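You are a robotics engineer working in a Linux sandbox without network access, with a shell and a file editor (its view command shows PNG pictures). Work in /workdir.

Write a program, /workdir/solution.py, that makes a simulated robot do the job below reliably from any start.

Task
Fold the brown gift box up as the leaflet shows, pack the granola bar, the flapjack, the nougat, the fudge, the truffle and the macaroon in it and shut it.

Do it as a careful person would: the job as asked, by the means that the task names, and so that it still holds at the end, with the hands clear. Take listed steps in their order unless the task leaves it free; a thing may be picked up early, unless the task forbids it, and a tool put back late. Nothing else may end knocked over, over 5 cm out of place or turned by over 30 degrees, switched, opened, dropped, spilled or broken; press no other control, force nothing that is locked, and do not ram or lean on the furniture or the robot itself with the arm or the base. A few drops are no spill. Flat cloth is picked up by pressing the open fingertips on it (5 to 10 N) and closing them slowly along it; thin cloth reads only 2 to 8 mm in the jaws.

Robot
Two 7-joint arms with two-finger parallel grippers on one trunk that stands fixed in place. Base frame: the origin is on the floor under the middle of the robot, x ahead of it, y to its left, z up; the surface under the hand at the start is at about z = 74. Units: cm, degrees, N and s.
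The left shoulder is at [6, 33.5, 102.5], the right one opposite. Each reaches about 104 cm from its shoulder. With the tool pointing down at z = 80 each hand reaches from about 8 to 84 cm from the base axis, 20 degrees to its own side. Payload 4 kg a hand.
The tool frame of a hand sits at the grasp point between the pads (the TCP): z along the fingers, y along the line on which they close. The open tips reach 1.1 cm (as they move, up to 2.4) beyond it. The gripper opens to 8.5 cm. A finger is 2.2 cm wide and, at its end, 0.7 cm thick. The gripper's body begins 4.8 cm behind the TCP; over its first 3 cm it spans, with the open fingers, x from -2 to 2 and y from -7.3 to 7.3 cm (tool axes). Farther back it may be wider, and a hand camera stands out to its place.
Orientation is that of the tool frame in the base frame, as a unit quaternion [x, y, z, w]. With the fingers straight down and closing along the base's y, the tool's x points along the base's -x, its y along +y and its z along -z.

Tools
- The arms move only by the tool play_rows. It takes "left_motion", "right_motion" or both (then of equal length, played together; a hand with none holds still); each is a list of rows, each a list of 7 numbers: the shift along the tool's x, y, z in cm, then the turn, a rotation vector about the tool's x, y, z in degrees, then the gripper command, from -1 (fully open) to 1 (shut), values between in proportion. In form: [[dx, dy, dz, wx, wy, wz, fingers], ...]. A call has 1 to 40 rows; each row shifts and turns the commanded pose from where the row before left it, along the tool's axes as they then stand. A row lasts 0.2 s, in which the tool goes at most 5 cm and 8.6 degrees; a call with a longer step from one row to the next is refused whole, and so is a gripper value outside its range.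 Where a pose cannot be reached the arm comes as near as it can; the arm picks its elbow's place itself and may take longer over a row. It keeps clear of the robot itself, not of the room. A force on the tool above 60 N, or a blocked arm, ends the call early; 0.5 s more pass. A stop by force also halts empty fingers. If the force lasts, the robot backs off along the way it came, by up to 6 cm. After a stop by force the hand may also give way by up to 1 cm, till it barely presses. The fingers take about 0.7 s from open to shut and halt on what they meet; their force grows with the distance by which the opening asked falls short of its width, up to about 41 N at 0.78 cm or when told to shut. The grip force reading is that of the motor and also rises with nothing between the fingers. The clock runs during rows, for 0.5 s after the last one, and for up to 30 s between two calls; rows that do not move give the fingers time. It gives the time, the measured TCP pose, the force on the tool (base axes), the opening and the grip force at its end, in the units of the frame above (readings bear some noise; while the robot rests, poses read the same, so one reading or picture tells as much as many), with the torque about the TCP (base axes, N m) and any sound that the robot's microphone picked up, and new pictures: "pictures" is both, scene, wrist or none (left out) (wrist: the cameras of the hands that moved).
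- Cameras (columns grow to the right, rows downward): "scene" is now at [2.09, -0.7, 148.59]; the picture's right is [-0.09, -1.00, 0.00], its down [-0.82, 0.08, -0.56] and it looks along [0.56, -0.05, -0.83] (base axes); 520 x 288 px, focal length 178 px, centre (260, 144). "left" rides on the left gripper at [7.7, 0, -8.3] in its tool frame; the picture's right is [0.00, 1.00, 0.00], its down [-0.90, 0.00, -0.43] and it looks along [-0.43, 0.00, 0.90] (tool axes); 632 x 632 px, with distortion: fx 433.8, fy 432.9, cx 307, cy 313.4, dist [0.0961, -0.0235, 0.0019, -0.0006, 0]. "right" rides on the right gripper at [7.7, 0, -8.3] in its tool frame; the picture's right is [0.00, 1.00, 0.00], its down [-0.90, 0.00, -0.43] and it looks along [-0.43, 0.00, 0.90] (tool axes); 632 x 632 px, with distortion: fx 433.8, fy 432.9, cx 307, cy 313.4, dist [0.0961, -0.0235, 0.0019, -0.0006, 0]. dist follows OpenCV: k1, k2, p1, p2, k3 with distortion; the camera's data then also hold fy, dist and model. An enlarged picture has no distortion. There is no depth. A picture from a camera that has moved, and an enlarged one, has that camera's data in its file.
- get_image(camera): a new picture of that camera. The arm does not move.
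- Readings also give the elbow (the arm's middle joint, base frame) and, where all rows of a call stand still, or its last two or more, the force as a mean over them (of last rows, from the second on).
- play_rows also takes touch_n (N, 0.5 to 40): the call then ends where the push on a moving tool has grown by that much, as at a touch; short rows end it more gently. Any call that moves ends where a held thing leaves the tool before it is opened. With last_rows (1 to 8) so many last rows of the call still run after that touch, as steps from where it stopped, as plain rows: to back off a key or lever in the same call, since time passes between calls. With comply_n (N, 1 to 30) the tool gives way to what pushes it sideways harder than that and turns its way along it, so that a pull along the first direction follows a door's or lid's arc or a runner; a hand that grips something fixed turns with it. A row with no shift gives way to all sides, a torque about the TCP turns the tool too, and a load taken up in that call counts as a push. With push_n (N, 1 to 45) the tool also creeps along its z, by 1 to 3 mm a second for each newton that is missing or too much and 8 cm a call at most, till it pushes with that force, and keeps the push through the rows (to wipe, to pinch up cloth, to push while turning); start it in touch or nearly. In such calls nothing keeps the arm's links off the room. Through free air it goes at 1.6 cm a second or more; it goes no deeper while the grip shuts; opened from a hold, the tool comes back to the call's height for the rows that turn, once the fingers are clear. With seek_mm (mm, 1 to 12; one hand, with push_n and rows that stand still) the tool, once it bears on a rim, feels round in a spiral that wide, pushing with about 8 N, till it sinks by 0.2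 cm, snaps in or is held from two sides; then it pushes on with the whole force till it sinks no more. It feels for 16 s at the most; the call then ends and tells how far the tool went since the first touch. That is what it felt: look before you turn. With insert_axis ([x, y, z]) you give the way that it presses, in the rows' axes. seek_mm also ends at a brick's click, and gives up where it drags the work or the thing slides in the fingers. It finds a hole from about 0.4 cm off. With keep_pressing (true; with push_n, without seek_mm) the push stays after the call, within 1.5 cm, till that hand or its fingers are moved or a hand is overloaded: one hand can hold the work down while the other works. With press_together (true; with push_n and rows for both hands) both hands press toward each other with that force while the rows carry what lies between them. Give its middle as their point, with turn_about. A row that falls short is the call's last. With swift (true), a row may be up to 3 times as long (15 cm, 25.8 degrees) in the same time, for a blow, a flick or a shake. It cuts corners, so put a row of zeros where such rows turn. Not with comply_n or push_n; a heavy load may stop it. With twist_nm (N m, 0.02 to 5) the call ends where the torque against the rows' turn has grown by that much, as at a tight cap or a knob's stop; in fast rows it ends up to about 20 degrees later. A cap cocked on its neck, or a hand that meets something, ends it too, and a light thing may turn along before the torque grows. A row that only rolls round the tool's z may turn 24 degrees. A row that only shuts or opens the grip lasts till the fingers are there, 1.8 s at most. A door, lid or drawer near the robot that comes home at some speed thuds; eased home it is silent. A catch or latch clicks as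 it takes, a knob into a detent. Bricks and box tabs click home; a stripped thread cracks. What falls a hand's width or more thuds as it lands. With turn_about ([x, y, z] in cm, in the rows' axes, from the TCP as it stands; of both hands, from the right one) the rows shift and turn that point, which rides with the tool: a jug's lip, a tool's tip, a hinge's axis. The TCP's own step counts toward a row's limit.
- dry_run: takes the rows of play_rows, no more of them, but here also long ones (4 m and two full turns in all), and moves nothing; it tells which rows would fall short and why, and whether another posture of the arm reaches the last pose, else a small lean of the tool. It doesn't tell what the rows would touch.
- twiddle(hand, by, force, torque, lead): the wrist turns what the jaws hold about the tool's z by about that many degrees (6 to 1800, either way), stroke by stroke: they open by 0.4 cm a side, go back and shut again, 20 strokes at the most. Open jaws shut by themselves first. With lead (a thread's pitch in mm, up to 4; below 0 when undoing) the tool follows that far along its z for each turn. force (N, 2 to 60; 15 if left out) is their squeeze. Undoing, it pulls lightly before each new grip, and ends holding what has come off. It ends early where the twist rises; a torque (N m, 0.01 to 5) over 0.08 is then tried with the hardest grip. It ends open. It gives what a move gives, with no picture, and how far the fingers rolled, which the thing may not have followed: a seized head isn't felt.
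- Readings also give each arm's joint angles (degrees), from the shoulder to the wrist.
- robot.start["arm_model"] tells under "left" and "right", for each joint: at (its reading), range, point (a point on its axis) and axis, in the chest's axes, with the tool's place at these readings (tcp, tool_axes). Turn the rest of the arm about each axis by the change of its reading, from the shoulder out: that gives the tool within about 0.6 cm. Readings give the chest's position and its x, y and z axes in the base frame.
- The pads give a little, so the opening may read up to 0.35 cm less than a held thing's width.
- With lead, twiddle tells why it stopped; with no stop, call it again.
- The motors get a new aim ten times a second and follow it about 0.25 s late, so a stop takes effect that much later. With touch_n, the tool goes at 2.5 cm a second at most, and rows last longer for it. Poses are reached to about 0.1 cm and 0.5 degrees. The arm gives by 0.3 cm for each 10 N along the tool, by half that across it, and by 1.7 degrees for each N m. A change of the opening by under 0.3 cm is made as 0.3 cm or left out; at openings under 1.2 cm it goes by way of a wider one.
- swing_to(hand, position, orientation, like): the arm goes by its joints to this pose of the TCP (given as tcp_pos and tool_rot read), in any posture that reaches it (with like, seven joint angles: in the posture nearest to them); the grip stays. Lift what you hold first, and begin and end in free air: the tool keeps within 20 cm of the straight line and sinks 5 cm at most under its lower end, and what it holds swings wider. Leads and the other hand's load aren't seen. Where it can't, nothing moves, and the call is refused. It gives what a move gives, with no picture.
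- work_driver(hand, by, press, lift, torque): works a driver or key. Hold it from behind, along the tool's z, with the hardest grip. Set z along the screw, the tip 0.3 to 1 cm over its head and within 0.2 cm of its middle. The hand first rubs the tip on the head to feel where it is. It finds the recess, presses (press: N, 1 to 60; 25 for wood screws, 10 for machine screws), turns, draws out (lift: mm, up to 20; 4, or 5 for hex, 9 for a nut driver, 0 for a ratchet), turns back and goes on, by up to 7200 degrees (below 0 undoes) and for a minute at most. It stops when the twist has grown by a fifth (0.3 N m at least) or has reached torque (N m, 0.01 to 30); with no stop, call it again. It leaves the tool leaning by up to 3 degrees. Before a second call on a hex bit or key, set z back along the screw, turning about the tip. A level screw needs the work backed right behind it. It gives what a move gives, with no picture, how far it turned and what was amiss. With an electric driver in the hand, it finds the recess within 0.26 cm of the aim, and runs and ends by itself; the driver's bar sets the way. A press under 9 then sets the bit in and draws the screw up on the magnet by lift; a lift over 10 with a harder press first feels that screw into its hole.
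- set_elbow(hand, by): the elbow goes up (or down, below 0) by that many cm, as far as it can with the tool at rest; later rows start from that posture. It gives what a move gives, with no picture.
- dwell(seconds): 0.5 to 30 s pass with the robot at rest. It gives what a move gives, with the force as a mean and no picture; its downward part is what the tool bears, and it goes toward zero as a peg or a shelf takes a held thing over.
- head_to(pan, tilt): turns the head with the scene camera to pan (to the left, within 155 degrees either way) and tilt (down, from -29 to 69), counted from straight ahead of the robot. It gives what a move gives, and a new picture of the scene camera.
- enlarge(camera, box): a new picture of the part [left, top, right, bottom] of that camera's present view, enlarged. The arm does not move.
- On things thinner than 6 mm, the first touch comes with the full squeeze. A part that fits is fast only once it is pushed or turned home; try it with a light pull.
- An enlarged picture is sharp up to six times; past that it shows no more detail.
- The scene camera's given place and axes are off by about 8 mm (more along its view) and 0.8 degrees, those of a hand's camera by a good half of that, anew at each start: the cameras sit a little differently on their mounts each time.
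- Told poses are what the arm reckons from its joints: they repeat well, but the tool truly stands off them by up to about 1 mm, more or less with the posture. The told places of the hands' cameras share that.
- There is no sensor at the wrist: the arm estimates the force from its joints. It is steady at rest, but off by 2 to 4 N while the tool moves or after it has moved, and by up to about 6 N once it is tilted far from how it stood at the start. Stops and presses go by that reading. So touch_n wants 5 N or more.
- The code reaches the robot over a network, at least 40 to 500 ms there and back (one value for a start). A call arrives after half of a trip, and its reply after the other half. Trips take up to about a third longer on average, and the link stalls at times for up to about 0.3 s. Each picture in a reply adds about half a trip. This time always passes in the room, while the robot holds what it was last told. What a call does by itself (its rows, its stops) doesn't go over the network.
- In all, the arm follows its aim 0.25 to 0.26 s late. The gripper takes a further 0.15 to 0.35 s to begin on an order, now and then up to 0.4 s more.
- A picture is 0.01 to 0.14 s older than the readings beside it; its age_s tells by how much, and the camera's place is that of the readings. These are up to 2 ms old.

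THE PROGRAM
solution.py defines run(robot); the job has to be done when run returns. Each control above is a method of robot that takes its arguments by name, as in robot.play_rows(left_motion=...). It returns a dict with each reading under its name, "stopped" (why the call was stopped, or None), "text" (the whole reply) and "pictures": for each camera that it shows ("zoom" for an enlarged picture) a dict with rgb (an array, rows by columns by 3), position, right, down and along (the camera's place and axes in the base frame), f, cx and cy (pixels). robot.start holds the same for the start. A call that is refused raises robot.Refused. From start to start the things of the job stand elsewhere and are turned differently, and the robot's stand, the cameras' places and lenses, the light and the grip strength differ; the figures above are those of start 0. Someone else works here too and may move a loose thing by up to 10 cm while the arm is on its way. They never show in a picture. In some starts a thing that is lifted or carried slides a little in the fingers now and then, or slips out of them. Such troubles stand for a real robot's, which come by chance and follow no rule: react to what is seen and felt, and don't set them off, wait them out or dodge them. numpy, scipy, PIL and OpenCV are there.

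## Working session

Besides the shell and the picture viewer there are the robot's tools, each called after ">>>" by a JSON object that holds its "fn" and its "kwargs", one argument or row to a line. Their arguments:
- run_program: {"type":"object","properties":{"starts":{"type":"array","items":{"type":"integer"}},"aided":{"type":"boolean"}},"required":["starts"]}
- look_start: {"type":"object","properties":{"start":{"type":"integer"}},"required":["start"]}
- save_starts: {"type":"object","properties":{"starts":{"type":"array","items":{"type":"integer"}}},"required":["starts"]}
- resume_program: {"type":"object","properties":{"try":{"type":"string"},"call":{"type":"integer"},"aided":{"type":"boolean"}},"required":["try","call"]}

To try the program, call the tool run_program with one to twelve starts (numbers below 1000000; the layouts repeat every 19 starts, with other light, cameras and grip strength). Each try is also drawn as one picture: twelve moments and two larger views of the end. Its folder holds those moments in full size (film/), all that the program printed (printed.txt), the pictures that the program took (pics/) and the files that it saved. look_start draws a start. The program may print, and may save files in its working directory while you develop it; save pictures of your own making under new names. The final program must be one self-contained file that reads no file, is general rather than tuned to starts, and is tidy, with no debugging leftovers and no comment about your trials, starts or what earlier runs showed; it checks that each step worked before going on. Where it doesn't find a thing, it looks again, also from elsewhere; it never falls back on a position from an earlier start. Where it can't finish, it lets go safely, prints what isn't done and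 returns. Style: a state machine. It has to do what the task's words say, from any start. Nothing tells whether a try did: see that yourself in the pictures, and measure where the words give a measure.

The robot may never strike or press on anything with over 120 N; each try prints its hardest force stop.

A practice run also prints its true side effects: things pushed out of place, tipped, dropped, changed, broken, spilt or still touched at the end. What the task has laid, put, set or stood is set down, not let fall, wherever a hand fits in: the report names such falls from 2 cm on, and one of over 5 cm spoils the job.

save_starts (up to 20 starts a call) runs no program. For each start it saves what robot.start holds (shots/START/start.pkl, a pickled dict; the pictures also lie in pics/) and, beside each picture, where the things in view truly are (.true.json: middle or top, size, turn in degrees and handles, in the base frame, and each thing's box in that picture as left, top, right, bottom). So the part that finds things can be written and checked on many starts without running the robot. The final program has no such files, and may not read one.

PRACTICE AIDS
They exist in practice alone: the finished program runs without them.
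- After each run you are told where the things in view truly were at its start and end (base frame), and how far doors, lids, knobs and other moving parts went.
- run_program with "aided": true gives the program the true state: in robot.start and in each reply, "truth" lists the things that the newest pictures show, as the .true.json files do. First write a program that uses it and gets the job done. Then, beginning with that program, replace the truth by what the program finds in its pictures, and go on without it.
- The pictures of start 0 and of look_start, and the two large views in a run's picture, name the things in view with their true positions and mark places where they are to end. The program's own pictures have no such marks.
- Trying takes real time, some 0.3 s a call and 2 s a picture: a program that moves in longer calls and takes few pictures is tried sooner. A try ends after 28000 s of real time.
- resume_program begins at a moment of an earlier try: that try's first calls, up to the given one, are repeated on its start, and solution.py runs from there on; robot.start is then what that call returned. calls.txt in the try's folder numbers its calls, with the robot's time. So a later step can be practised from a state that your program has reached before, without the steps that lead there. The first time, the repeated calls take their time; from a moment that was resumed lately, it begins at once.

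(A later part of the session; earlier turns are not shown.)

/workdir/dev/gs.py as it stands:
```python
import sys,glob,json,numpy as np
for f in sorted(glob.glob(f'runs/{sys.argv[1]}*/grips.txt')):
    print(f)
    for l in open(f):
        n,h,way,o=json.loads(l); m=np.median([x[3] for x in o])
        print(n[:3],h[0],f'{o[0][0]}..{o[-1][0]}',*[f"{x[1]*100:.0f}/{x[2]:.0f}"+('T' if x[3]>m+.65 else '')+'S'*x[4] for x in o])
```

```bash
cd /workdir && cp tmp/solution_058.py solution.py; python dev/gs.py 067; grep -h -A8 Traceback runs/067*/log.txt | tail -20; grep -h PRINT runs/067*/log.txt
```

```text
runs/067_start100/grips.txt
gra l 0.42..0.01 25/13 27/10 26/10 25/10 24/10 23/10 22/10 21/8 20/8 19/7 18/7 17/7 16/7 15/8 14/8 21/4 12/8 19/5 7/3T 6/1 5/3 4/2 6/1 2/2 4/1 3/1 2/0 1/0 0/0 -1/0 -2/0 -3/0 -4/0 -5/0 -6/0 -7/0 7/0 6/0 5/0 4/0 3/0 2/0
nou l 0.42..0.01 31/13 30/13 29/11 28/13 27/11 26/10 25/10 24/10 23/10 26/8 25/7 24/8 23/8 22/8 21/8 20/8T 19/5 18/8 17/5 16/8 15/5 14/4 17/4 16/3 15/3 14/3 13/3 12/4 11/4 10/1 9/2 8/1 7/2 6/1 9/1 4/2 7/1 6/1 5/0 4/0 3/0 2/0
mac r 0.42..0.17 35/14 34/13 33/12 32/10 31/10 30/10 29/10 28/10 27/9 30/8 29/8 28/7 27/7 26/7 25/8 24/7 23/7 18/8 21/6 20/7 22/5 18/7 20/5 56/0 11/2 10/2S
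fla l 0.0..0.14 -1/1 -0/0 1/0 2/0 3/0 4/0 1/1 6/2 7/1 4/2 5/1 6/2 7/1 4/2 28/0S
fud l 0.0..0.15 6/0 7/0 8/0 9/0 -1/0 3/1 4/1 2/2 3/1 7/1 5/2 6/1 3/2 8/1 5/2 2/0S
tru r 0.0..0.05 4/2 5/0 10/1 7/1 -3/5 2/0S
runs/067_start104/grips.txt
gra l 0.42..0.16 32/7 31/7 30/7 29/7 28/7 27/7 26/7 25/7 24/7 23/5 22/6 21/4 20/6 19/4 18/6 17/4 20/4 19/4 18/3 17/3 16/3 15/4 14/4 13/4 12/4 11/4 29/0S
nou r 0.42..0.14 30/10 29/10T 28/9 27/10 26/7 29/7 28/7 27/7 26/7 25/7 24/7 23/7 22/7 17/12 20/5 19/6 18/5 17/6 16/4 15/4 14/3 13/3 12/3 11/4 10/4 9/3 12/3 11/4 32/2S
mac r 0.42..0.1 33/9 32/10 31/8 30/8 29/9 28/8 27/8 26/7 25/7 24/7 23/7 22/7 21/7 23/6 22/6 18/7 20/4 19/6 18/5 17/6 16/4 19/4 18/4 17/4 16/3 15/3 14/4 13/4 12/3 11/4 10/4 9/4 20/0S
fla l 0.0..0.15 5/0 2/0 3/0 4/0 5/0 6/0 3/1 4/1 9/0 6/1 7/1 8/2 9/1 6/2 7/3 24/0S
fud r 0.0..0.44 -1/1 -0/0 1/0 2/0 3/0 4/0 1/1 2/1 7/1 4/2 5/1 3/2 7/1 5/2 9/1 7/2 8/3 9/3 10/3 11/3 8/3 13/3 10/3 11/4 12/3 13/4 14/3 15/4 16/4T 17/4 14/5 19/4 16/5 21/4 18/6 19/6 20/8 21/7 22/8 23/7 24/6 25/7 26/8 27/7 28/7
tru r 0.0..0.05 6/0 11/1 8/1 9/1 2/2 -1/0S
runs/067_start113/grips.txt
gra l 0.42..0.3 23/12 22/9 21/11 20/9 19/11 18/8 17/10 16/8 15/9 17/6 13/9 15/5 -1/0S
nou r 0.42..0.24 31/15 24/13 23/13 28/12 27/11 26/11 25/11 18/12 23/9 22/9 21/10 20/9 19/9 18/9 17/9 16/8 15/8 17/5 -4/0TS
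mac r 0.42..0.25 27/12 26/11 25/11 24/9 23/11 22/10 24/10 23/9 22/8 18/10 17/10 16/4 15/4 14/4 13/4 12/4 11/4 30/1S
fla l 0.0..0.23 0/0 1/0 2/0 3/0 4/0 5/0 3/2 4/1 8/1 6/2 7/1 2/2 9/1 4/3 11/1 6/2 7/3 8/4 9/4 10/4 11/4 12/4 10/7 95/0TS
fud r 0.0..0.16 -1/0 -0/0 1/0 2/0 3/0 4/0 2/2 3/1 7/1 5/1 6/1 4/2 8/1 6/2 10/1 8/2 0/0S
tru r 0.0..0.07 5/1 9/0 7/1 8/2 9/2 10/2 5/2 3/0S
runs/067_start49/grips.txt
gra l 0.42..0.13 29/10 28/11 25/10 26/10 25/9 24/9 23/9 22/7 21/7 20/8 19/7 18/8 17/8 16/8 15/7 20/6 19/6 18/6 11/6 16/4 15/5 14/4 45/0 12/4 11/3 12/2 11/3 10/2 9/3 89/0S
nou r 0.42..0.21 29/11 28/10 27/11 26/11 25/11 24/10T 23/9 22/10 21/7 25/7 24/7 23/8 22/7 16/8 15/8 19/6 18/6 17/6 16/6 15/6 14/4 5/24TS
mac r 0.42..0.13 34/12 33/10 32/11 31/11 30/10 29/10 31/9 30/8 29/9 28/9 27/8 26/9 25/7 24/7 23/7 22/7 21/7 25/6 19/6 18/7 22/6 21/6 20/6 19/5 18/5 17/6 16/4 15/5 14/3 8/14S
fla l 0.0..0.15 5/0 -0/1 1/0 2/0 3/0 4/0 2/1 6/1 4/2 8/1 6/1 10/0 8/2 4/2 5/2 84/1S
fud r 0.0..0.15 1/0 2/0 3/0 4/0 5/0 6/0 2/1 3/1 9/0 5/1 11/1 4/1 8/1 6/2 7/2 -0/0S
tru r 0.0..0.04 8/0 4/1 10/1 6/1 23/1S
  PRINT The box is folded, packed and shut.
  PRINT The box is folded, packed and shut.
  PRINT The box is folded, packed and shut.
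  PRINT The box is folded, packed and shut.
```

```bash
cd /workdir && cmp tmp/solution_058.py solution.py && echo same && wc -l solution.py && ls sol dev && cat sol/i_packing.py
```

```text
same
1580 solution.py
dev:
aid.py
core.py
e1.py
e10.py
e11.py
e12.py
e13.py
e14.py
e15.py
e16.py
e17.py
e2.py
e3.py
e4.py
e5.py
e6.py
e7.py
e8.py
e9.py
ed.py
ends.py
gr
gs.py
kin.py
lib0.py
mk
mont
mv
off.py
pa
places.py
pr
prystat.py
ps.py
spy.py
t1.py
util.py
x1.py
x2.py
x3.py
x4.py
x5.py
x6.py
x7.py

sol:
a_geometry.py
b_arms.py
c_blank.py
d_view.py
e_boxfit.py
f_sweets.py
g_eyes.py
h_folding.py
i_packing.py
k_job.py
# ---------------------------------------------------------------------------------- packing

class Grip(namedtuple("Grip", "hand width camera lean spare")):
    """A way to hold a sweet, with the camera's side in the sweet's frame and the jaws' spare opening."""

    def pose(self, place, floor=0.0):
        along = leaning(self.camera, self.lean)
        tip = Z * (floor + 1.1 + 0.012 * abs(self.lean)) + 0.65 * along
        return place.pose(tip, self.width - 0.5, self.camera, along)

    def opened(self, place, floor=0.0):
        return self.pose(place, floor)._replace(gap=min(self.width + self.spare, FULL_GAP))


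def grips_for(sweet):
    turns = range(0, 360, 30 if sweet.cupped else 90)
    return [Grip(hand, sweet.size[turn % 180 == 0] - 0.1 * sweet.cupped, heading(turn), lean, spare)
            for hand, turn, lean, spare in product(HANDS, turns, (0, -10, 10, -20, 20, -32, 32), (2.4, 1.3))]


class Packer(Worker):
    """The moves that take the sweets into the box, in a grip too light to dent them."""

    MOST_STRAIN = 3.5
    # Spots in the box frame that the head camera sees badly or not at all.
    BLIND_SPOTS = ((0, 0), (17, 18), (17, -4), (4, 36), (4, -22))

    def obstacles(self, name):
        """Points on everything that the hand and this sweet have to keep clear of."""
        scene = self.scene
        wall = TABLE.world([(x, scene.right_edge, z) for x in range(30, 90, 3) for z in range(1, 40, 3)])
        points = np.vstack([scene.box.world(scene.box_points()), scene.leaflet + Z, wall, *scene.bodies(name)])
        return points[points[:, 2] > TABLE_HEIGHT + CARD]

    @staticmethod
    def strain(hand, pose, tree):
        """What speaks against a pose: the reach, the wrist's roll, the other arm, and things in the way."""
        reach = np.linalg.norm(wrist_of(pose) - SHOULDER[hand])
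        roll = abs(lean_and_roll(hand, pose)[1] - azimuth(pose.pos - SHOULDER[hand]))
        crossing = -pose.pos[1] * np.sign(SHOULDER[hand][1])
        balls = hand_balls(pose)
        clearance = np.min(tree.query(balls[:, :3])[0] - balls[:, 3])
        return (0.01 * reach + 2 * out_of_reach(hand, pose, 1) + 0.003 * roll + 0.08 * max(0, roll - 110)
                + 0.2 * max(0, crossing - 12) + 0.3 * max(0, 1 - clearance) + 5 * max(0, -clearance))

    def choose(self, name, spots, floor):
        """The easiest grip for taking a sweet to one of the spots in the box frame, and that spot; or None."""
        tree = cKDTree(self.obstacles(name))
        plans = [(self.MOST_STRAIN, None)]
        for grip in grips_for(SWEETS[name]):
            cost = 0.02 * abs(grip.lean) + 0.3 * (2.4 - grip.spare)
            cost += self.strain(grip.hand, grip.opened(self.scene.sweets[name]), tree)
            for spot in spots if cost < self.MOST_STRAIN - 0.5 else ():
                release = grip._replace(spare=0.8).opened(self.scene.box.at(*spot), floor)
                plans.append((cost + self.strain(grip.hand, release, tree), (grip, spot)))
        return min(plans, key=lambda plan: plan[0])[1]

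    def free_spots(self, name, spots, margin):
        """Those of the spots in the box frame at which the sweet would touch nothing."""
        points = self.obstacles(name)
        tree, body = cKDTree(points[points[:, 2] < TABLE_HEIGHT + WALL, :2]), body_of(SWEETS[name])
        return [spot for spot in spots if tree.query(self.scene.box.at(*spot).world(body)[:, :2])[0].min() > margin]

    def plan_packing(self, name):
        """A grip, and the free spot nearest to the sweet's slot at which it can be set down; or None."""
        sweet = SWEETS[name]
        shifts = sorted(product(sweep(-10, 10, 0.5), sweep(-10, 10, 0.5), [0]), key=np.linalg.norm)
        spots = self.free_spots(name, [spot for spot in np.add(sweet.slot, shifts) if np.abs(spot[:2]).max() < 5.5], 0.45)
        for spot in spots[:3] + spots[3::6]:
            plan = self.choose(name, [spot + (0, 0, turn) for turn in like_turns(sweet)], CARD)
            if plan:
                return plan
        return None

    def look_down(self, point):
        """The view of the nearer hand from above a point of the table."""
        hand = next((hand for hand in HANDS if self.arms.aim[hand] is not Arms.HOME[hand]), HANDS[int(point[1] < -5)])
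        pose = TABLE.pose((min(point[0] - 4.5, 66), point[1], 16), FULL_GAP)
        self.go(hand, raised(pose, self.clear_height(hand, pose)))
        return self.scene.hand_view(hand)

    def search(self, name):
        """Looks for a sweet with the head, then with the hands' cameras."""
        scene = self.scene
        points = scene.find_sweets(scene.unpacked()) + [scene.box.world((x, y, 0)) for x, y in self.BLIND_SPOTS]
        while name not in scene.sweets:
            if not points:
                raise Setback("it is nowhere to be seen")
            point = np.clip(points.pop(0), (30, scene.right_edge + 16, 0), (90, 60, TABLE_HEIGHT))
            scene.find_stray(self.look_down(point), name, point)
            self.withdraw()

    def pack(self, name):
        scene = self.scene
        self.search(name)
        plan = self.plan_packing(name)
        if not plan:
            return self.make_way(name)
        self.transfer(name, *plan, CARD)
        scene.packed[name] = plan[1]
        scene.check_packed(self.look_down(scene.box.origin))

    def make_way(self, name):
        """Moves a sweet that cannot be packed as it lies, or else a neighbour of it, to a handy place."""
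        places = self.scene.sweets
        handy = sorted(product(range(3, 28, 4), range(-26, 12, 4), [90]), key=lambda spot: np.hypot(*spot[:2]))
        for other in sorted(places, key=lambda other: np.linalg.norm(places[other].origin - places[name].origin)):
            spots = self.free_spots(other, [spot for spot in handy if np.abs(spot[:2]).max() > 12], 4)[:4]
            plan = self.choose(other, [np.add(spot, (0, 0, turn)) for spot in spots for turn in range(0, 360, 90)], 0)
            if plan:
                return self.transfer(other, *plan, 0)
        raise Setback("there is no room for the fingers")

    def count_contents(self):
        """Takes those sweets off the list that do not show in the box but do on the table."""
        scene = self.scene
        missing = scene.check_packed(self.look_down(scene.box.origin))
        self.withdraw()
        scene.find_sweets(missing)
        for name in scene.sweets:
            del scene.packed[name]
        if scene.sweets:
            raise Setback("a sweet is no longer in the box")

    def transfer(self, name, grip, spot, floor):
        """Takes a sweet to a spot in the box frame, or else back to where it lay."""
        arms, hand = self.arms, grip.hand
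        self.pick_up(name, grip)
        origin = arms.aim[hand]

        def goal():
            return grip.pose(self.scene.box.at(*spot), floor)._replace(gap=origin.gap)

        try:
            self.carry(name, hand, goal())
            self.scene.confirm()
            if arms.feel_down(hand, goal(), carrying=True) > 1.4:
                raise Setback("something is in the way")
            if not arms.holds(hand):
                raise Setback("it slipped out of the fingers")
        except Setback:
            if arms.holds(hand):
                arms.move(hand, arms.route(hand, raised(origin, 6), self.clear_height(hand, origin)), step=2)
                arms.feel_down(hand, origin)
            raise
        finally:
            arms.set_gap(hand, grip.width + 0.8)
            arms.move(hand, [raised(arms.aim[hand], 3), raised(arms.aim[hand], 12)], step=1.5)

    def pick_up(self, name, grip):
        arms, scene, hand, sweet = self.arms, self.scene, grip.hand, SWEETS[name]
        planned = scene.sweets[name]
        self.go(hand, raised(grip.opened(planned), 3.4))
        arms.wait(0.5)
        view = scene.hand_view(hand)
        place, score = fit_sweet(view, sweet, scene.things_in(view), planned, 2)
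        turn = min((wrap(place.yaw + by - planned.yaw) for by in like_turns(sweet)), key=abs)
        if score < 0.4 or abs(turn) > 15 or np.linalg.norm(place.origin - planned.origin) > 1.2:
            raise Setback("it has been moved")
        grasp = grip.opened(Frame(*place.origin[:2], planned.yaw + turn))
        if arms.feel_down(hand, grasp) > 0.6:
            raise Setback("a finger came down on something")
        with suppress(Setback):
            for squeeze in (0.5, 0.82):
                arms.set_gap(hand, grip.width - squeeze)
                if arms.holds(hand):
                    return
        arms.set_gap(hand, grasp.gap)
        raise Setback("the fingers closed on nothing")

    def carry(self, name, hand, end):
        """Takes the sweet past the lid to above a pose, never higher than it and the hand need to be."""
        box, start = self.scene.box, self.arms.aim[hand]
        x, y, z = box.local(start.pos)
        gate = end._replace(pos=box.world((min(x, 15), np.clip(y, -14, 2), z)))
        poses = [start, *in_steps(start, [*glide(hand, start, gate), end], 1.5)]
        points = self.obstacles(name)
        radius = np.hypot(*SWEETS[name].size[:2]) / 2 + 1
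        lifts = []
        for pose in poses:
            balls = np.vstack([hand_balls(pose), (*tip_of(pose) + Z * (radius - 0.8), radius)])
            below = np.linalg.norm(points[:, None, :2] - balls[:, :2], axis=2) < balls[:, 3]
            lifts.append(max(1.2, np.max(below * (points[:, None, 2] + balls[:, 3] - balls[:, 2] + 0.8))))
        path = [shifted(pose, Z * lift) for pose, lift in zip(poses, ndimage.maximum_filter1d(lifts, 3))]
        self.arms.move(hand, path, step=2, carrying=True)
```

```bash
cd /workdir; cat dev/gr; cat dev/x7.py; cat dev/gs.py
```

```text
#!/bin/bash
cat > /workdir/solution.py <<F
def run(robot):
    t=robot.start['time_s']; out=[robot.start['right_opening']]
    for w in $1:
        r=robot.dwell(seconds=.5) if w==0 else robot.play_rows(right_motion=[[0,0,0,0,0,0,1-2*w/8.5]]*3)
        if w<3.1: out.append(f"{w}:{r['right_opening']}/{r['right_finger_force']:.0f}({r['time_s']-t:.1f})"+'S'*bool(r['stopped']))
        t=r['time_s']
    print(*out)
F

def prepare():
    def steps(self,states):
        arms,sc=self.arms,self.scene; R=SPY._r
        sc.overview(); T=dict(SPY.fresh); f=open('grips.txt','w')
        for name,way in (('granola bar',-1),('nougat',-1),('macaroon',-1),('flapjack',1),('fudge',1),('truffle',1)):
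            w=SWEETS[name].size[0]-.1*SWEETS[name].cupped
            for again in range(3):
                sc.find_sweets(list(SWEETS)); T.update(SPY.fresh); k=T[name]; hand=HANDS[int(k['centre'][1]<0)]
                place=Frame(*k['centre'][:2],k['yaw'])
                g=min((Grip(hand,w,heading(t),0,2.4) for t in ((90,270) if name in('granola bar','nougat','flapjack') else (0,90,180,270))),key=lambda g:abs(wrap(azimuth(g.pose(place).rot[:,0])-azimuth(place.origin-SHOULDER[hand]))))
                self.packer.go(hand,raised(g.opened(place),3.4)); arms.wait(1); sc.hand_view(hand)
                if name in SPY.fresh and np.linalg.norm(np.subtract(SPY.fresh[name]['centre'],k['centre']))<.3: break
                self.packer.withdraw()
            arms.feel_down(hand,g.opened(place))
            def grip(v): return R.play_rows(**{hand+'_motion':[[0,0,0,0,0,0,1-2*v/8.5]]*3})
            out=[]; base=[]
            for sq in (np.arange(.42,0,-.01) if way<0 else np.arange(0,.45,.01)):
                t=grip(w+2.4)['time_s']; r=grip(w-sq); t=r['time_s']-t
                o,F=r[hand+'_opening'],r[hand+'_finger_force']
                out.append((round(float(sq),2),round(float(o-(w-sq)),2),F,round(t,1),bool(r['stopped'])))
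                if r['stopped'] or F>19: break
            _print(json.dumps([name,hand,way,out]),file=f,flush=True)
            arms.reading=grip(w+2.4); arms.aim[hand]=arms.measured(hand); self.packer.withdraw()
    Job.step_through=steps
import sys,glob,json,numpy as np
for f in sorted(glob.glob(f'runs/{sys.argv[1]}*/grips.txt')):
    print(f)
    for l in open(f):
        n,h,way,o=json.loads(l); m=np.median([x[3] for x in o])
        print(n[:3],h[0],f'{o[0][0]}..{o[-1][0]}',*[f"{x[1]*100:.0f}/{x[2]:.0f}"+('T' if x[3]>m+.65 else '')+'S'*x[4] for x in o])
```

```bash
cd /workdir && cat sol/b_arms.py; cat sol/k_job.py
```

```text
# ---------------------------------------------------------------------------------- the arms

Pose = namedtuple("Pose", "pos rot gap")
FULL_GAP = 8.5
PAD_HALF_WIDTH, PAD_THICKNESS = 1.1, 0.65
SHOULDER = {"left": np.array([6.0, 33.5, 102.5]), "right": np.array([6.0, -33.5, 102.5])}
HAND_LENGTH = 30.95
WRIST_NEAREST, WRIST_FARTHEST = 24.0, 71.0


def tip_length(gap):
    """How far the finger tips reach beyond the TCP at an opening."""
    return float(np.interp(gap, [1, 2.5, 4, 5, 6, 7, 8, 8.5], [2.4, 2.35, 2.2, 2.05, 1.87, 1.62, 1.29, 1.1]))


def tip_of(pose):
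    return pose.pos + pose.rot[:, 2] * tip_length(pose.gap)


def wrist_of(pose):
    return pose.pos - pose.rot[:, 2] * HAND_LENGTH


def out_of_reach(hand, pose, margin):
    """By how much the wrist is too far from its shoulder or too near to it."""
    reach = np.linalg.norm(wrist_of(pose) - SHOULDER[hand])
    return max(0, reach + margin - WRIST_FARTHEST, WRIST_NEAREST + margin - reach)


def shifted(pose, by):
    return pose._replace(pos=pose.pos + by)


def height_of(pose):
    return tip_of(pose)[2] - TABLE_HEIGHT


def raised(pose, height):
    """The pose with its tips at least that high over the table."""
    return shifted(pose, Z * max(0.0, height - height_of(pose)))


def leaning(toward, degrees):
    """Direction of the fingers of a hand whose wrist leans that far toward a level direction."""
    c, s = cos_sin(degrees)
    return -c * Z - s * unit(toward)


def hand_balls(pose):
    """Balls (x, y, z, radius) that together hold the fingers, the gripper and its camera."""
    half = pose.gap / 2
    finger = [(half + 0.6, 0.9, 1.0), (half + 0.8, 2.8, 1.2), (half + 1.6, 5.6, 1.7), (4 + 0.3 * half, 8.6, 2.2)]
    balls = np.array([(0, side * y, -back, radius) for y, back, radius in finger for side in (-1, 1)]
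                     + [(-1, 0, -13, 4.5), (8.3, 0, -12.6, 3.2), (1, 0, -19, 6), (0, 0, -26, 5), (0, 0, -33, 5.5)])
    return np.c_[tip_of(pose) + balls[:, :3] @ pose.rot.T, balls[:, 3]]


def lean_and_roll(hand, pose):
    """Splits an orientation into a lean and the camera's bearing, counted away from the shoulder."""
    z = pose.rot[:, 2]
    axis = np.cross(-Z, z)
    lean = axis / max(np.linalg.norm(axis), 1e-9) * np.degrees(np.arccos(np.clip(-z[2], -1, 1)))
    outward = azimuth(pose.pos - SHOULDER[hand])
    return lean, outward + wrap(azimuth(rotation(-lean) @ pose.rot[:, 0]) - outward)


def glide(hand, start, end):
    """Poses from start to end that roll the way the wrist's range allows."""
    (lean0, roll0), (lean1, roll1) = lean_and_roll(hand, start), lean_and_roll(hand, end)
    poses = []
    for t in np.linspace(0, 1, 2 + int(abs(roll1 - roll0) // 60))[1:]:
        camera = heading(roll0 + t * (roll1 - roll0))
        upright = np.column_stack([camera, np.cross(-Z, camera), -Z])
        rot = rotation(lean0 + t * (lean1 - lean0)) @ upright
        poses.append(Pose(start.pos + t * (end.pos - start.pos), rot, end.gap))
    return poses


def in_steps(start, path, step):
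    """The path cut into steps that fit into one row each."""
    poses = []
    for end in path:
        spin = rotation_vector(start.rot.T @ end.rot)
        count = int(max(1, np.ceil(np.linalg.norm(end.pos - start.pos) / step), np.ceil(np.linalg.norm(spin) / 8.4)))
        for t in np.arange(1, count + 1) / count:
            poses.append(Pose(start.pos + t * (end.pos - start.pos), start.rot @ rotation(spin * t), end.gap))
        start = end
    return poses


def row_between(old, new):
    grip = np.clip(1 - 2 * new.gap / FULL_GAP, -1, 1)
    return [float(v) for v in (*(old.rot.T @ (new.pos - old.pos)), *rotation_vector(old.rot.T @ new.rot), grip)]


class Arms:
    """Plays paths of poses on the robot and keeps the commanded poses and the last readings."""

    # Out of the head camera's way, with the elbows turned in, away from anything beside the robot.
    HOME = {"left": TABLE.pose((45, 38, 24)), "right": TABLE.pose((45, -31, 24))}
    POSTURE = {"left": [15, 14, 29, 99, -8, 68, 14], "right": [50, 20, 62, 100, -18, 71, 16]}

    def __init__(self, robot):
        self.robot, self.reading = robot, robot.start
        self.aim = {hand: self.measured(hand) for hand in HANDS}
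        self.clicks = 0

    def measured(self, hand):
        rot = Rotation.from_quat(self.reading[hand + "_tool_rot"]).as_matrix()
        gap = float(np.clip(self.reading[hand + "_opening"], 0, FULL_GAP))
        return Pose(np.array(self.reading[hand + "_tcp_pos"], float), rot, gap)

    def lag(self, hand):
        """How far the hand is held back from its aim."""
        return self.measured(hand).pos - self.aim[hand].pos

    def holds(self, hand):
        """Whether something keeps the fingers from the opening asked."""
        return self.measured(hand).gap > self.aim[hand].gap and self.reading[hand + "_finger_force"] > 1

    def balls(self, hand):
        """Balls that hold the hand and its forearm."""
        pose = self.measured(hand)
        forearm = np.linspace(wrist_of(pose), self.reading[hand + "_elbow"], 9)
        return np.vstack([hand_balls(pose), np.c_[forearm, np.full(9, 5.0)]])

    def play(self, paths, step=4.5, rest=0, carrying=False, **stops):
        """Moves the hands together along their paths and rests for some rows at the end."""
        poses = {hand: in_steps(self.aim[hand], path, step) + path[-1:] * rest for hand, path in paths.items()}
        count = min(40, max(map(len, poses.values())))
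        sent = {hand: [self.aim[hand], *(path + path[-1:] * count)[:count]] for hand, path in poses.items()}
        motions = {hand + "_motion": list(map(row_between, path, path[1:])) for hand, path in sent.items()}
        self._call(self.robot.play_rows, **motions, **stops)
        self.aim.update({hand: path[-1] for hand, path in sent.items()})

        stop = self.reading["stopped"] or ""
        slack = [hand for hand in HANDS if f"({hand} hand)" in stop or self._fell_short(hand)]
        for hand in slack:
            poses.setdefault(hand, [self.aim[hand]])
            self.aim[hand] = self.measured(hand)._replace(gap=self.aim[hand].gap)
        if "left the tool" in stop:
            if carrying and not all(map(self.holds, paths)):
                raise Setback("it slipped out of the fingers")
            # Card that springs off a finger ends a call too; the path simply goes on.
            row = re.search(r"row (\d+)", stop)
            count = max(1, int(row[1])) if row else count
        elif "as much as was asked" in stop:
            return
        elif stop or slack:
            raise Setback(stop or f"the {slack[0]} hand cannot get there")

        ahead = {hand: path[count:] or path[-1:] for hand, path in poses.items() if path[count:] or hand in slack}
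        if ahead:
            self.play(ahead, 4.9, carrying=carrying, **stops)

    def move(self, hand, path, **options):
        self.play({hand: path}, **options)

    def feel_down(self, hand, goal, **options):
        """Lowers the hand onto a pose, or till it touches something. Gives how far it stayed above."""
        self.move(hand, [raised(goal, height_of(self.aim[hand])), goal], step=0.45, touch_n=8, **options)
        return self.measured(hand).pos[2] - goal.pos[2]

    def set_gap(self, hand, gap):
        self.move(hand, [self.aim[hand]._replace(gap=min(gap, FULL_GAP))], rest=2)

    def route(self, hand, goal, height):
        """A path up to a height of the tips, over to above the goal and down onto it."""
        up = raised(self.aim[hand], height)
        return [up, *glide(hand, up, raised(goal, height)), goal]

    def go_home(self, heights):
        away = [hand for hand in heights if self.aim[hand] is not self.HOME[hand]]
        if away:
            self.play({hand: self.route(hand, self.HOME[hand], heights[hand]) for hand in away})
        for hand in away:
            drift = np.subtract(self.reading[hand + "_joint angles"], self.POSTURE[hand])
            if np.abs(drift).max() > 12 or np.linalg.norm(self.lag(hand)) > 0.2:
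                self.swing_home(hand)
            self.aim[hand] = self.HOME[hand]

    def swing_home(self, hand):
        home = self.HOME[hand]
        self._call(self.robot.swing_to, hand=hand, position=home.pos.tolist(), like=self.POSTURE[hand],
                   orientation=Rotation.from_matrix(home.rot).as_quat().tolist())
        if self.reading["stopped"]:
            self.aim[hand] = self.measured(hand)
            raise Setback(self.reading["stopped"])
        self.aim[hand] = home._replace(gap=self.aim[hand].gap)

    def wait(self, seconds):
        self._call(self.robot.dwell, seconds=seconds)

    def _call(self, control, **arguments):
        try:
            self.reading = control(**arguments)
        except self.robot.Refused as refusal:
            raise Setback(f"the move was refused ({refusal})") from refusal
        self.clicks += sum(line.count("click") for line in self.reading["text"].splitlines() if line.startswith("heard"))

    def _fell_short(self, hand):
        """Whether the robot has given up the aim, rather than being held back from it by a load."""
        twist = np.linalg.norm(rotation_vector(self.aim[hand].rot.T @ self.measured(hand).rot))
        load = np.linalg.norm(self.reading[hand + "_wrist_force"])
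        return (hand + " hand out of reach" in self.reading["text"]
                or np.linalg.norm(self.lag(hand)) > 0.5 + 0.09 * load or twist > 1.5 + 0.2 * load)


# ---------------------------------------------------------------------------------- the job

State = namedtuple("State", "name done work hinges room", defaults=((), ()))

# Where fingers come down beside the card, in the box frame: x from, x to, y from, y to.
BESIDE_SIDE = {"far": (13.5, 17.6, -8, 0), "near": (-17.6, -13.5, -8, 0)}
BESIDE_WING = {"far": (12.2, 16.3, 17.8, 25.8), "near": (-16.3, -12.2, 17.8, 25.8)}
BEFORE_FRONT, BEHIND_LID = (-4.5, 4.5, -26, -8), (-4.5, 4.5, 28, 38)


class Job:
    TRIES = 8

    def __init__(self, robot):
        self.robot = robot
        self.arms = Arms(robot)
        self.scene = Scene(robot, self.arms)
        self.folder = self.packer = None
        self.tries, self.finished, self.refolds = Counter(), Counter(), Counter()
        self.unlucky = []
        self.undone = ["folding", "packing", "shutting"]

    def begin(self):
        for hand in HANDS:
            start = self.arms.aim[hand]
            inside = np.clip(start.pos[1], -25, 45)
            with suppress(Setback):
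                self.arms.move(hand, [shifted(start, Y * (inside - start.pos[1]))._replace(gap=0.0)])
            self.arms.swing_home(hand)
        self.scene.find_box()
        self.equip()
        self.scene.survey()

    def equip(self):
        self.folder, self.packer = Folder(self.arms, self.scene), Packer(self.arms, self.scene)

    def states(self):
        """The states in the leaflet's order."""
        folder, scene = self.folder, self.scene

        def stands(least, *names):
            return lambda: all(scene.angles[name] >= least for name in names)

        def crease(name, enough, least, fold, room):
            """A panel that springs back too far is folded again and farther, up to two times."""
            def done():
                return scene.angles[name] >= (enough if self.refolds[name] < 2 else least)

            def work():
                self.refolds[name] += scene.angles[name] > least - 15
                fold(min(self.refolds[name], 2))
            return State(name, done, work, [name], [room])

        def ears(row):
            names = {end: f"{end} {row} ear" for end in ("near", "far")}
            return State(row + " ears", stands(70, *names.values()),
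                         lambda: folder.fold_ears(row, [end for end in names if scene.angles[names[end]] < 70]),
                         list(names.values()))

        return [
            State("cameras", lambda: self.finished["cameras"], self.calibrate),
            *[crease(end + " side", 83, 79, lambda again, end=end: folder.fold_side(end, 3 * again), BESIDE_SIDE[end])
              for end in ENDS],
            ears("back"),
            ears("front"),
            State("front crease", stands(12, "front wall"), folder.lift_front, ["front wall"], [BEFORE_FRONT]),
            State("front wall", stands(80, "front wall"), folder.roll_front, ["front wall", "inner wall", "front wall"],
                  [BEFORE_FRONT]),
            State("tabs", lambda: self.arms.clicks >= 2, folder.latch_front),
            State("back crease", stands(4, "back wall"), lambda: folder.lift_back_wall("far"), ["back wall"],
                  [BESIDE_WING["far"]]),
            State("back wall", stands(22, "back wall"), lambda: folder.raise_back_wall(0.5), ["back wall"], [BEHIND_LID]),
            State("lid laid back", lambda: scene.angles["back wall"] < 20, folder.lay_lid_back, ["back wall"]),
            *[crease(end + " wing", 88, 84, lambda again, end=end: folder.fold_wing(end, 3 * again), BESIDE_WING[end])
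              for end in ENDS],
            crease("flap", 61, 55, lambda again: folder.fold_flap(7 * again), BEHIND_LID),
            State("lid up", stands(28, "back wall"), lambda: folder.raise_back_wall(5), ["back wall"], [BEHIND_LID]),
            *[State(name, lambda name=name: name in scene.packed, lambda name=name: self.packer.pack(name))
              for name in SWEETS],
            State("contents", lambda: self.finished["contents"], self.packer.count_contents),
            State("lid shut", lambda: scene.angles["back wall"] + scene.angles["lid"] > 173, folder.shut,
                  ["back wall", "lid"], [BEFORE_FRONT]),
        ]

    def calibrate(self):
        """Learns how the three cameras sit, from views of the flat blank with the hands turned all ways."""
        scene, folder = self.scene, self.folder
        views = [scene.zoom(scene.box.world(scene.box_points()), 2)]
        for hand, y in ((folder.front, -9), (folder.back, 23)):
            for camera in (Y, X, -Y):
                folder.go(hand, folder.pose((3 * camera[0], y, 13), FULL_GAP, camera))
                self.arms.wait(0.5)
                views.append(scene.hand_view(hand))
            folder.withdraw()
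        box, worst = calibrate(views, scene.box, scene.angles)
        if worst > 0.25:
            for camera in scene.cameras.values():
                camera.mount = np.zeros(6)
            raise Setback("the cameras' views of the blank do not agree")
        scene.box = box

    def awkwardness(self, box, rooms, later=()):
        """What speaks against a place of the box for work that needs room now, and other room later."""
        scene = self.scene
        x, y, yaw = box.place
        cost = 0.02 * abs(y + 6 * box.side) + 0.03 * (x - scene.near_edge) + 0.05 * abs(yaw) + max(0, abs(yaw) - 8)
        cost += max(0, scene.right_edge + (33 if box.side > 0 else 50) - y)
        for hand, spot in ((self.folder.front, (16, -4, 3)), (self.folder.front, (4, 3, 12)), (self.folder.back, (10, 3, 9))):
            cost += out_of_reach(hand, box.pose(spot), 2)
        cost += sum(max(0, 3 - np.linalg.norm(box.origin - place.origin)) for place in self.unlucky)
        things = box.local(np.vstack([scene.leaflet[::14], *scene.clutter]))[::3, :2]
        points = scene.box_points()
        outline = np.column_stack([points.min(axis=0), points.max(axis=0)])[:2].ravel()
        for weight, areas in ((0.5, [outline]), (4, rooms), (0.7, later)):
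            for x0, x1, y0, y1 in areas:
                inside = np.minimum(things - (x0, y0), (x1, y1) - things).min(axis=1)
                overhang = scene.near_edge - 1.4 - box.world([(x0, y0, 0), (x0, y1, 0)])[:, 0].min()
                cramp = max(out_of_reach(HANDS[int(pose.pos[1] < 0)], pose, 1.5)
                            for pose in (box.pose(((x0 + x1) / 2, y, 0)) for y in (y0, y0 + 4)))
                cost += weight * (max([0, *(inside + 0.5)]) + max(0, overhang) + cramp)
        return cost

    def better_place(self, rooms, later):
        """A place to which the box should be slid before the work goes on, or None."""
        box = self.scene.box
        now = self.awkwardness(box, rooms)
        if now < 1.5:
            return None
        places = [Frame(self.scene.near_edge + x, y, 0, box.side) for x in sweep(14, 25, 0.5) for y in sweep(-20, 24, 2)]
        best = min(places, key=lambda place: 0.03 * np.linalg.norm(place.origin - box.origin)
                   + sum(self.awkwardness(place.moved((by, 0, 0)), rooms, later) for by in (-0.5, 0.5)))
        return best if now > self.awkwardness(best, rooms) + 0.8 else None

    def attempt(self, state):
        """Runs a state's work once, then withdraws and looks at what came of it."""
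        self.tries[state.name] += 1
        try:
            state.work()
            self.finished[state.name] += 1
        except Setback as setback:
            print(f"{state.name}: {setback}")
        self.folder.withdraw()
        # A tray that was tipped by holding its lid down drops back.
        if self.scene.angles["base"]:
            self.scene.angles.update({"base": 0.0, "back wall": 5.0})
        self.scene.survey(state.hinges)
        # Work that keeps failing at one place of the box is tried at another.
        if state.room and self.tries[state.name] % 4 == 0:
            self.unlucky.append(self.scene.box)

    def step_through(self, states):
        """Runs the first state that is not done, till all are or one has used up its tries."""
        passed = set()
        while True:
            pending = [state for state in states if state.name not in passed or state.name in self.scene.unpacked()]
            self.undone = [state.name for state in pending]
            if not pending:
                return
            state = pending[0]
            if state.done():
                passed.add(state.name)
                self.unlucky.clear()
                continue
            if self.tries[state.name] >= self.TRIES:
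                raise Setback(f"{state.name} does not succeed")
            later = {room for other in pending for room in other.room}
            making_room = "room for " + state.name
            place = not self.scene.packed and self.tries[making_room] < self.TRIES and self.better_place(state.room, later)
            self.attempt(State(making_room, None, lambda: self.folder.slide(place)) if place else state)

    def run(self):
        try:
            self.begin()
            self.step_through(self.states())
            print("The box is folded, packed and shut.")
        except Setback as setback:
            print(f"Stopping, since {setback}. Not done: {', '.join(self.undone)}.")


def run(robot):
    Job(robot).run()
```

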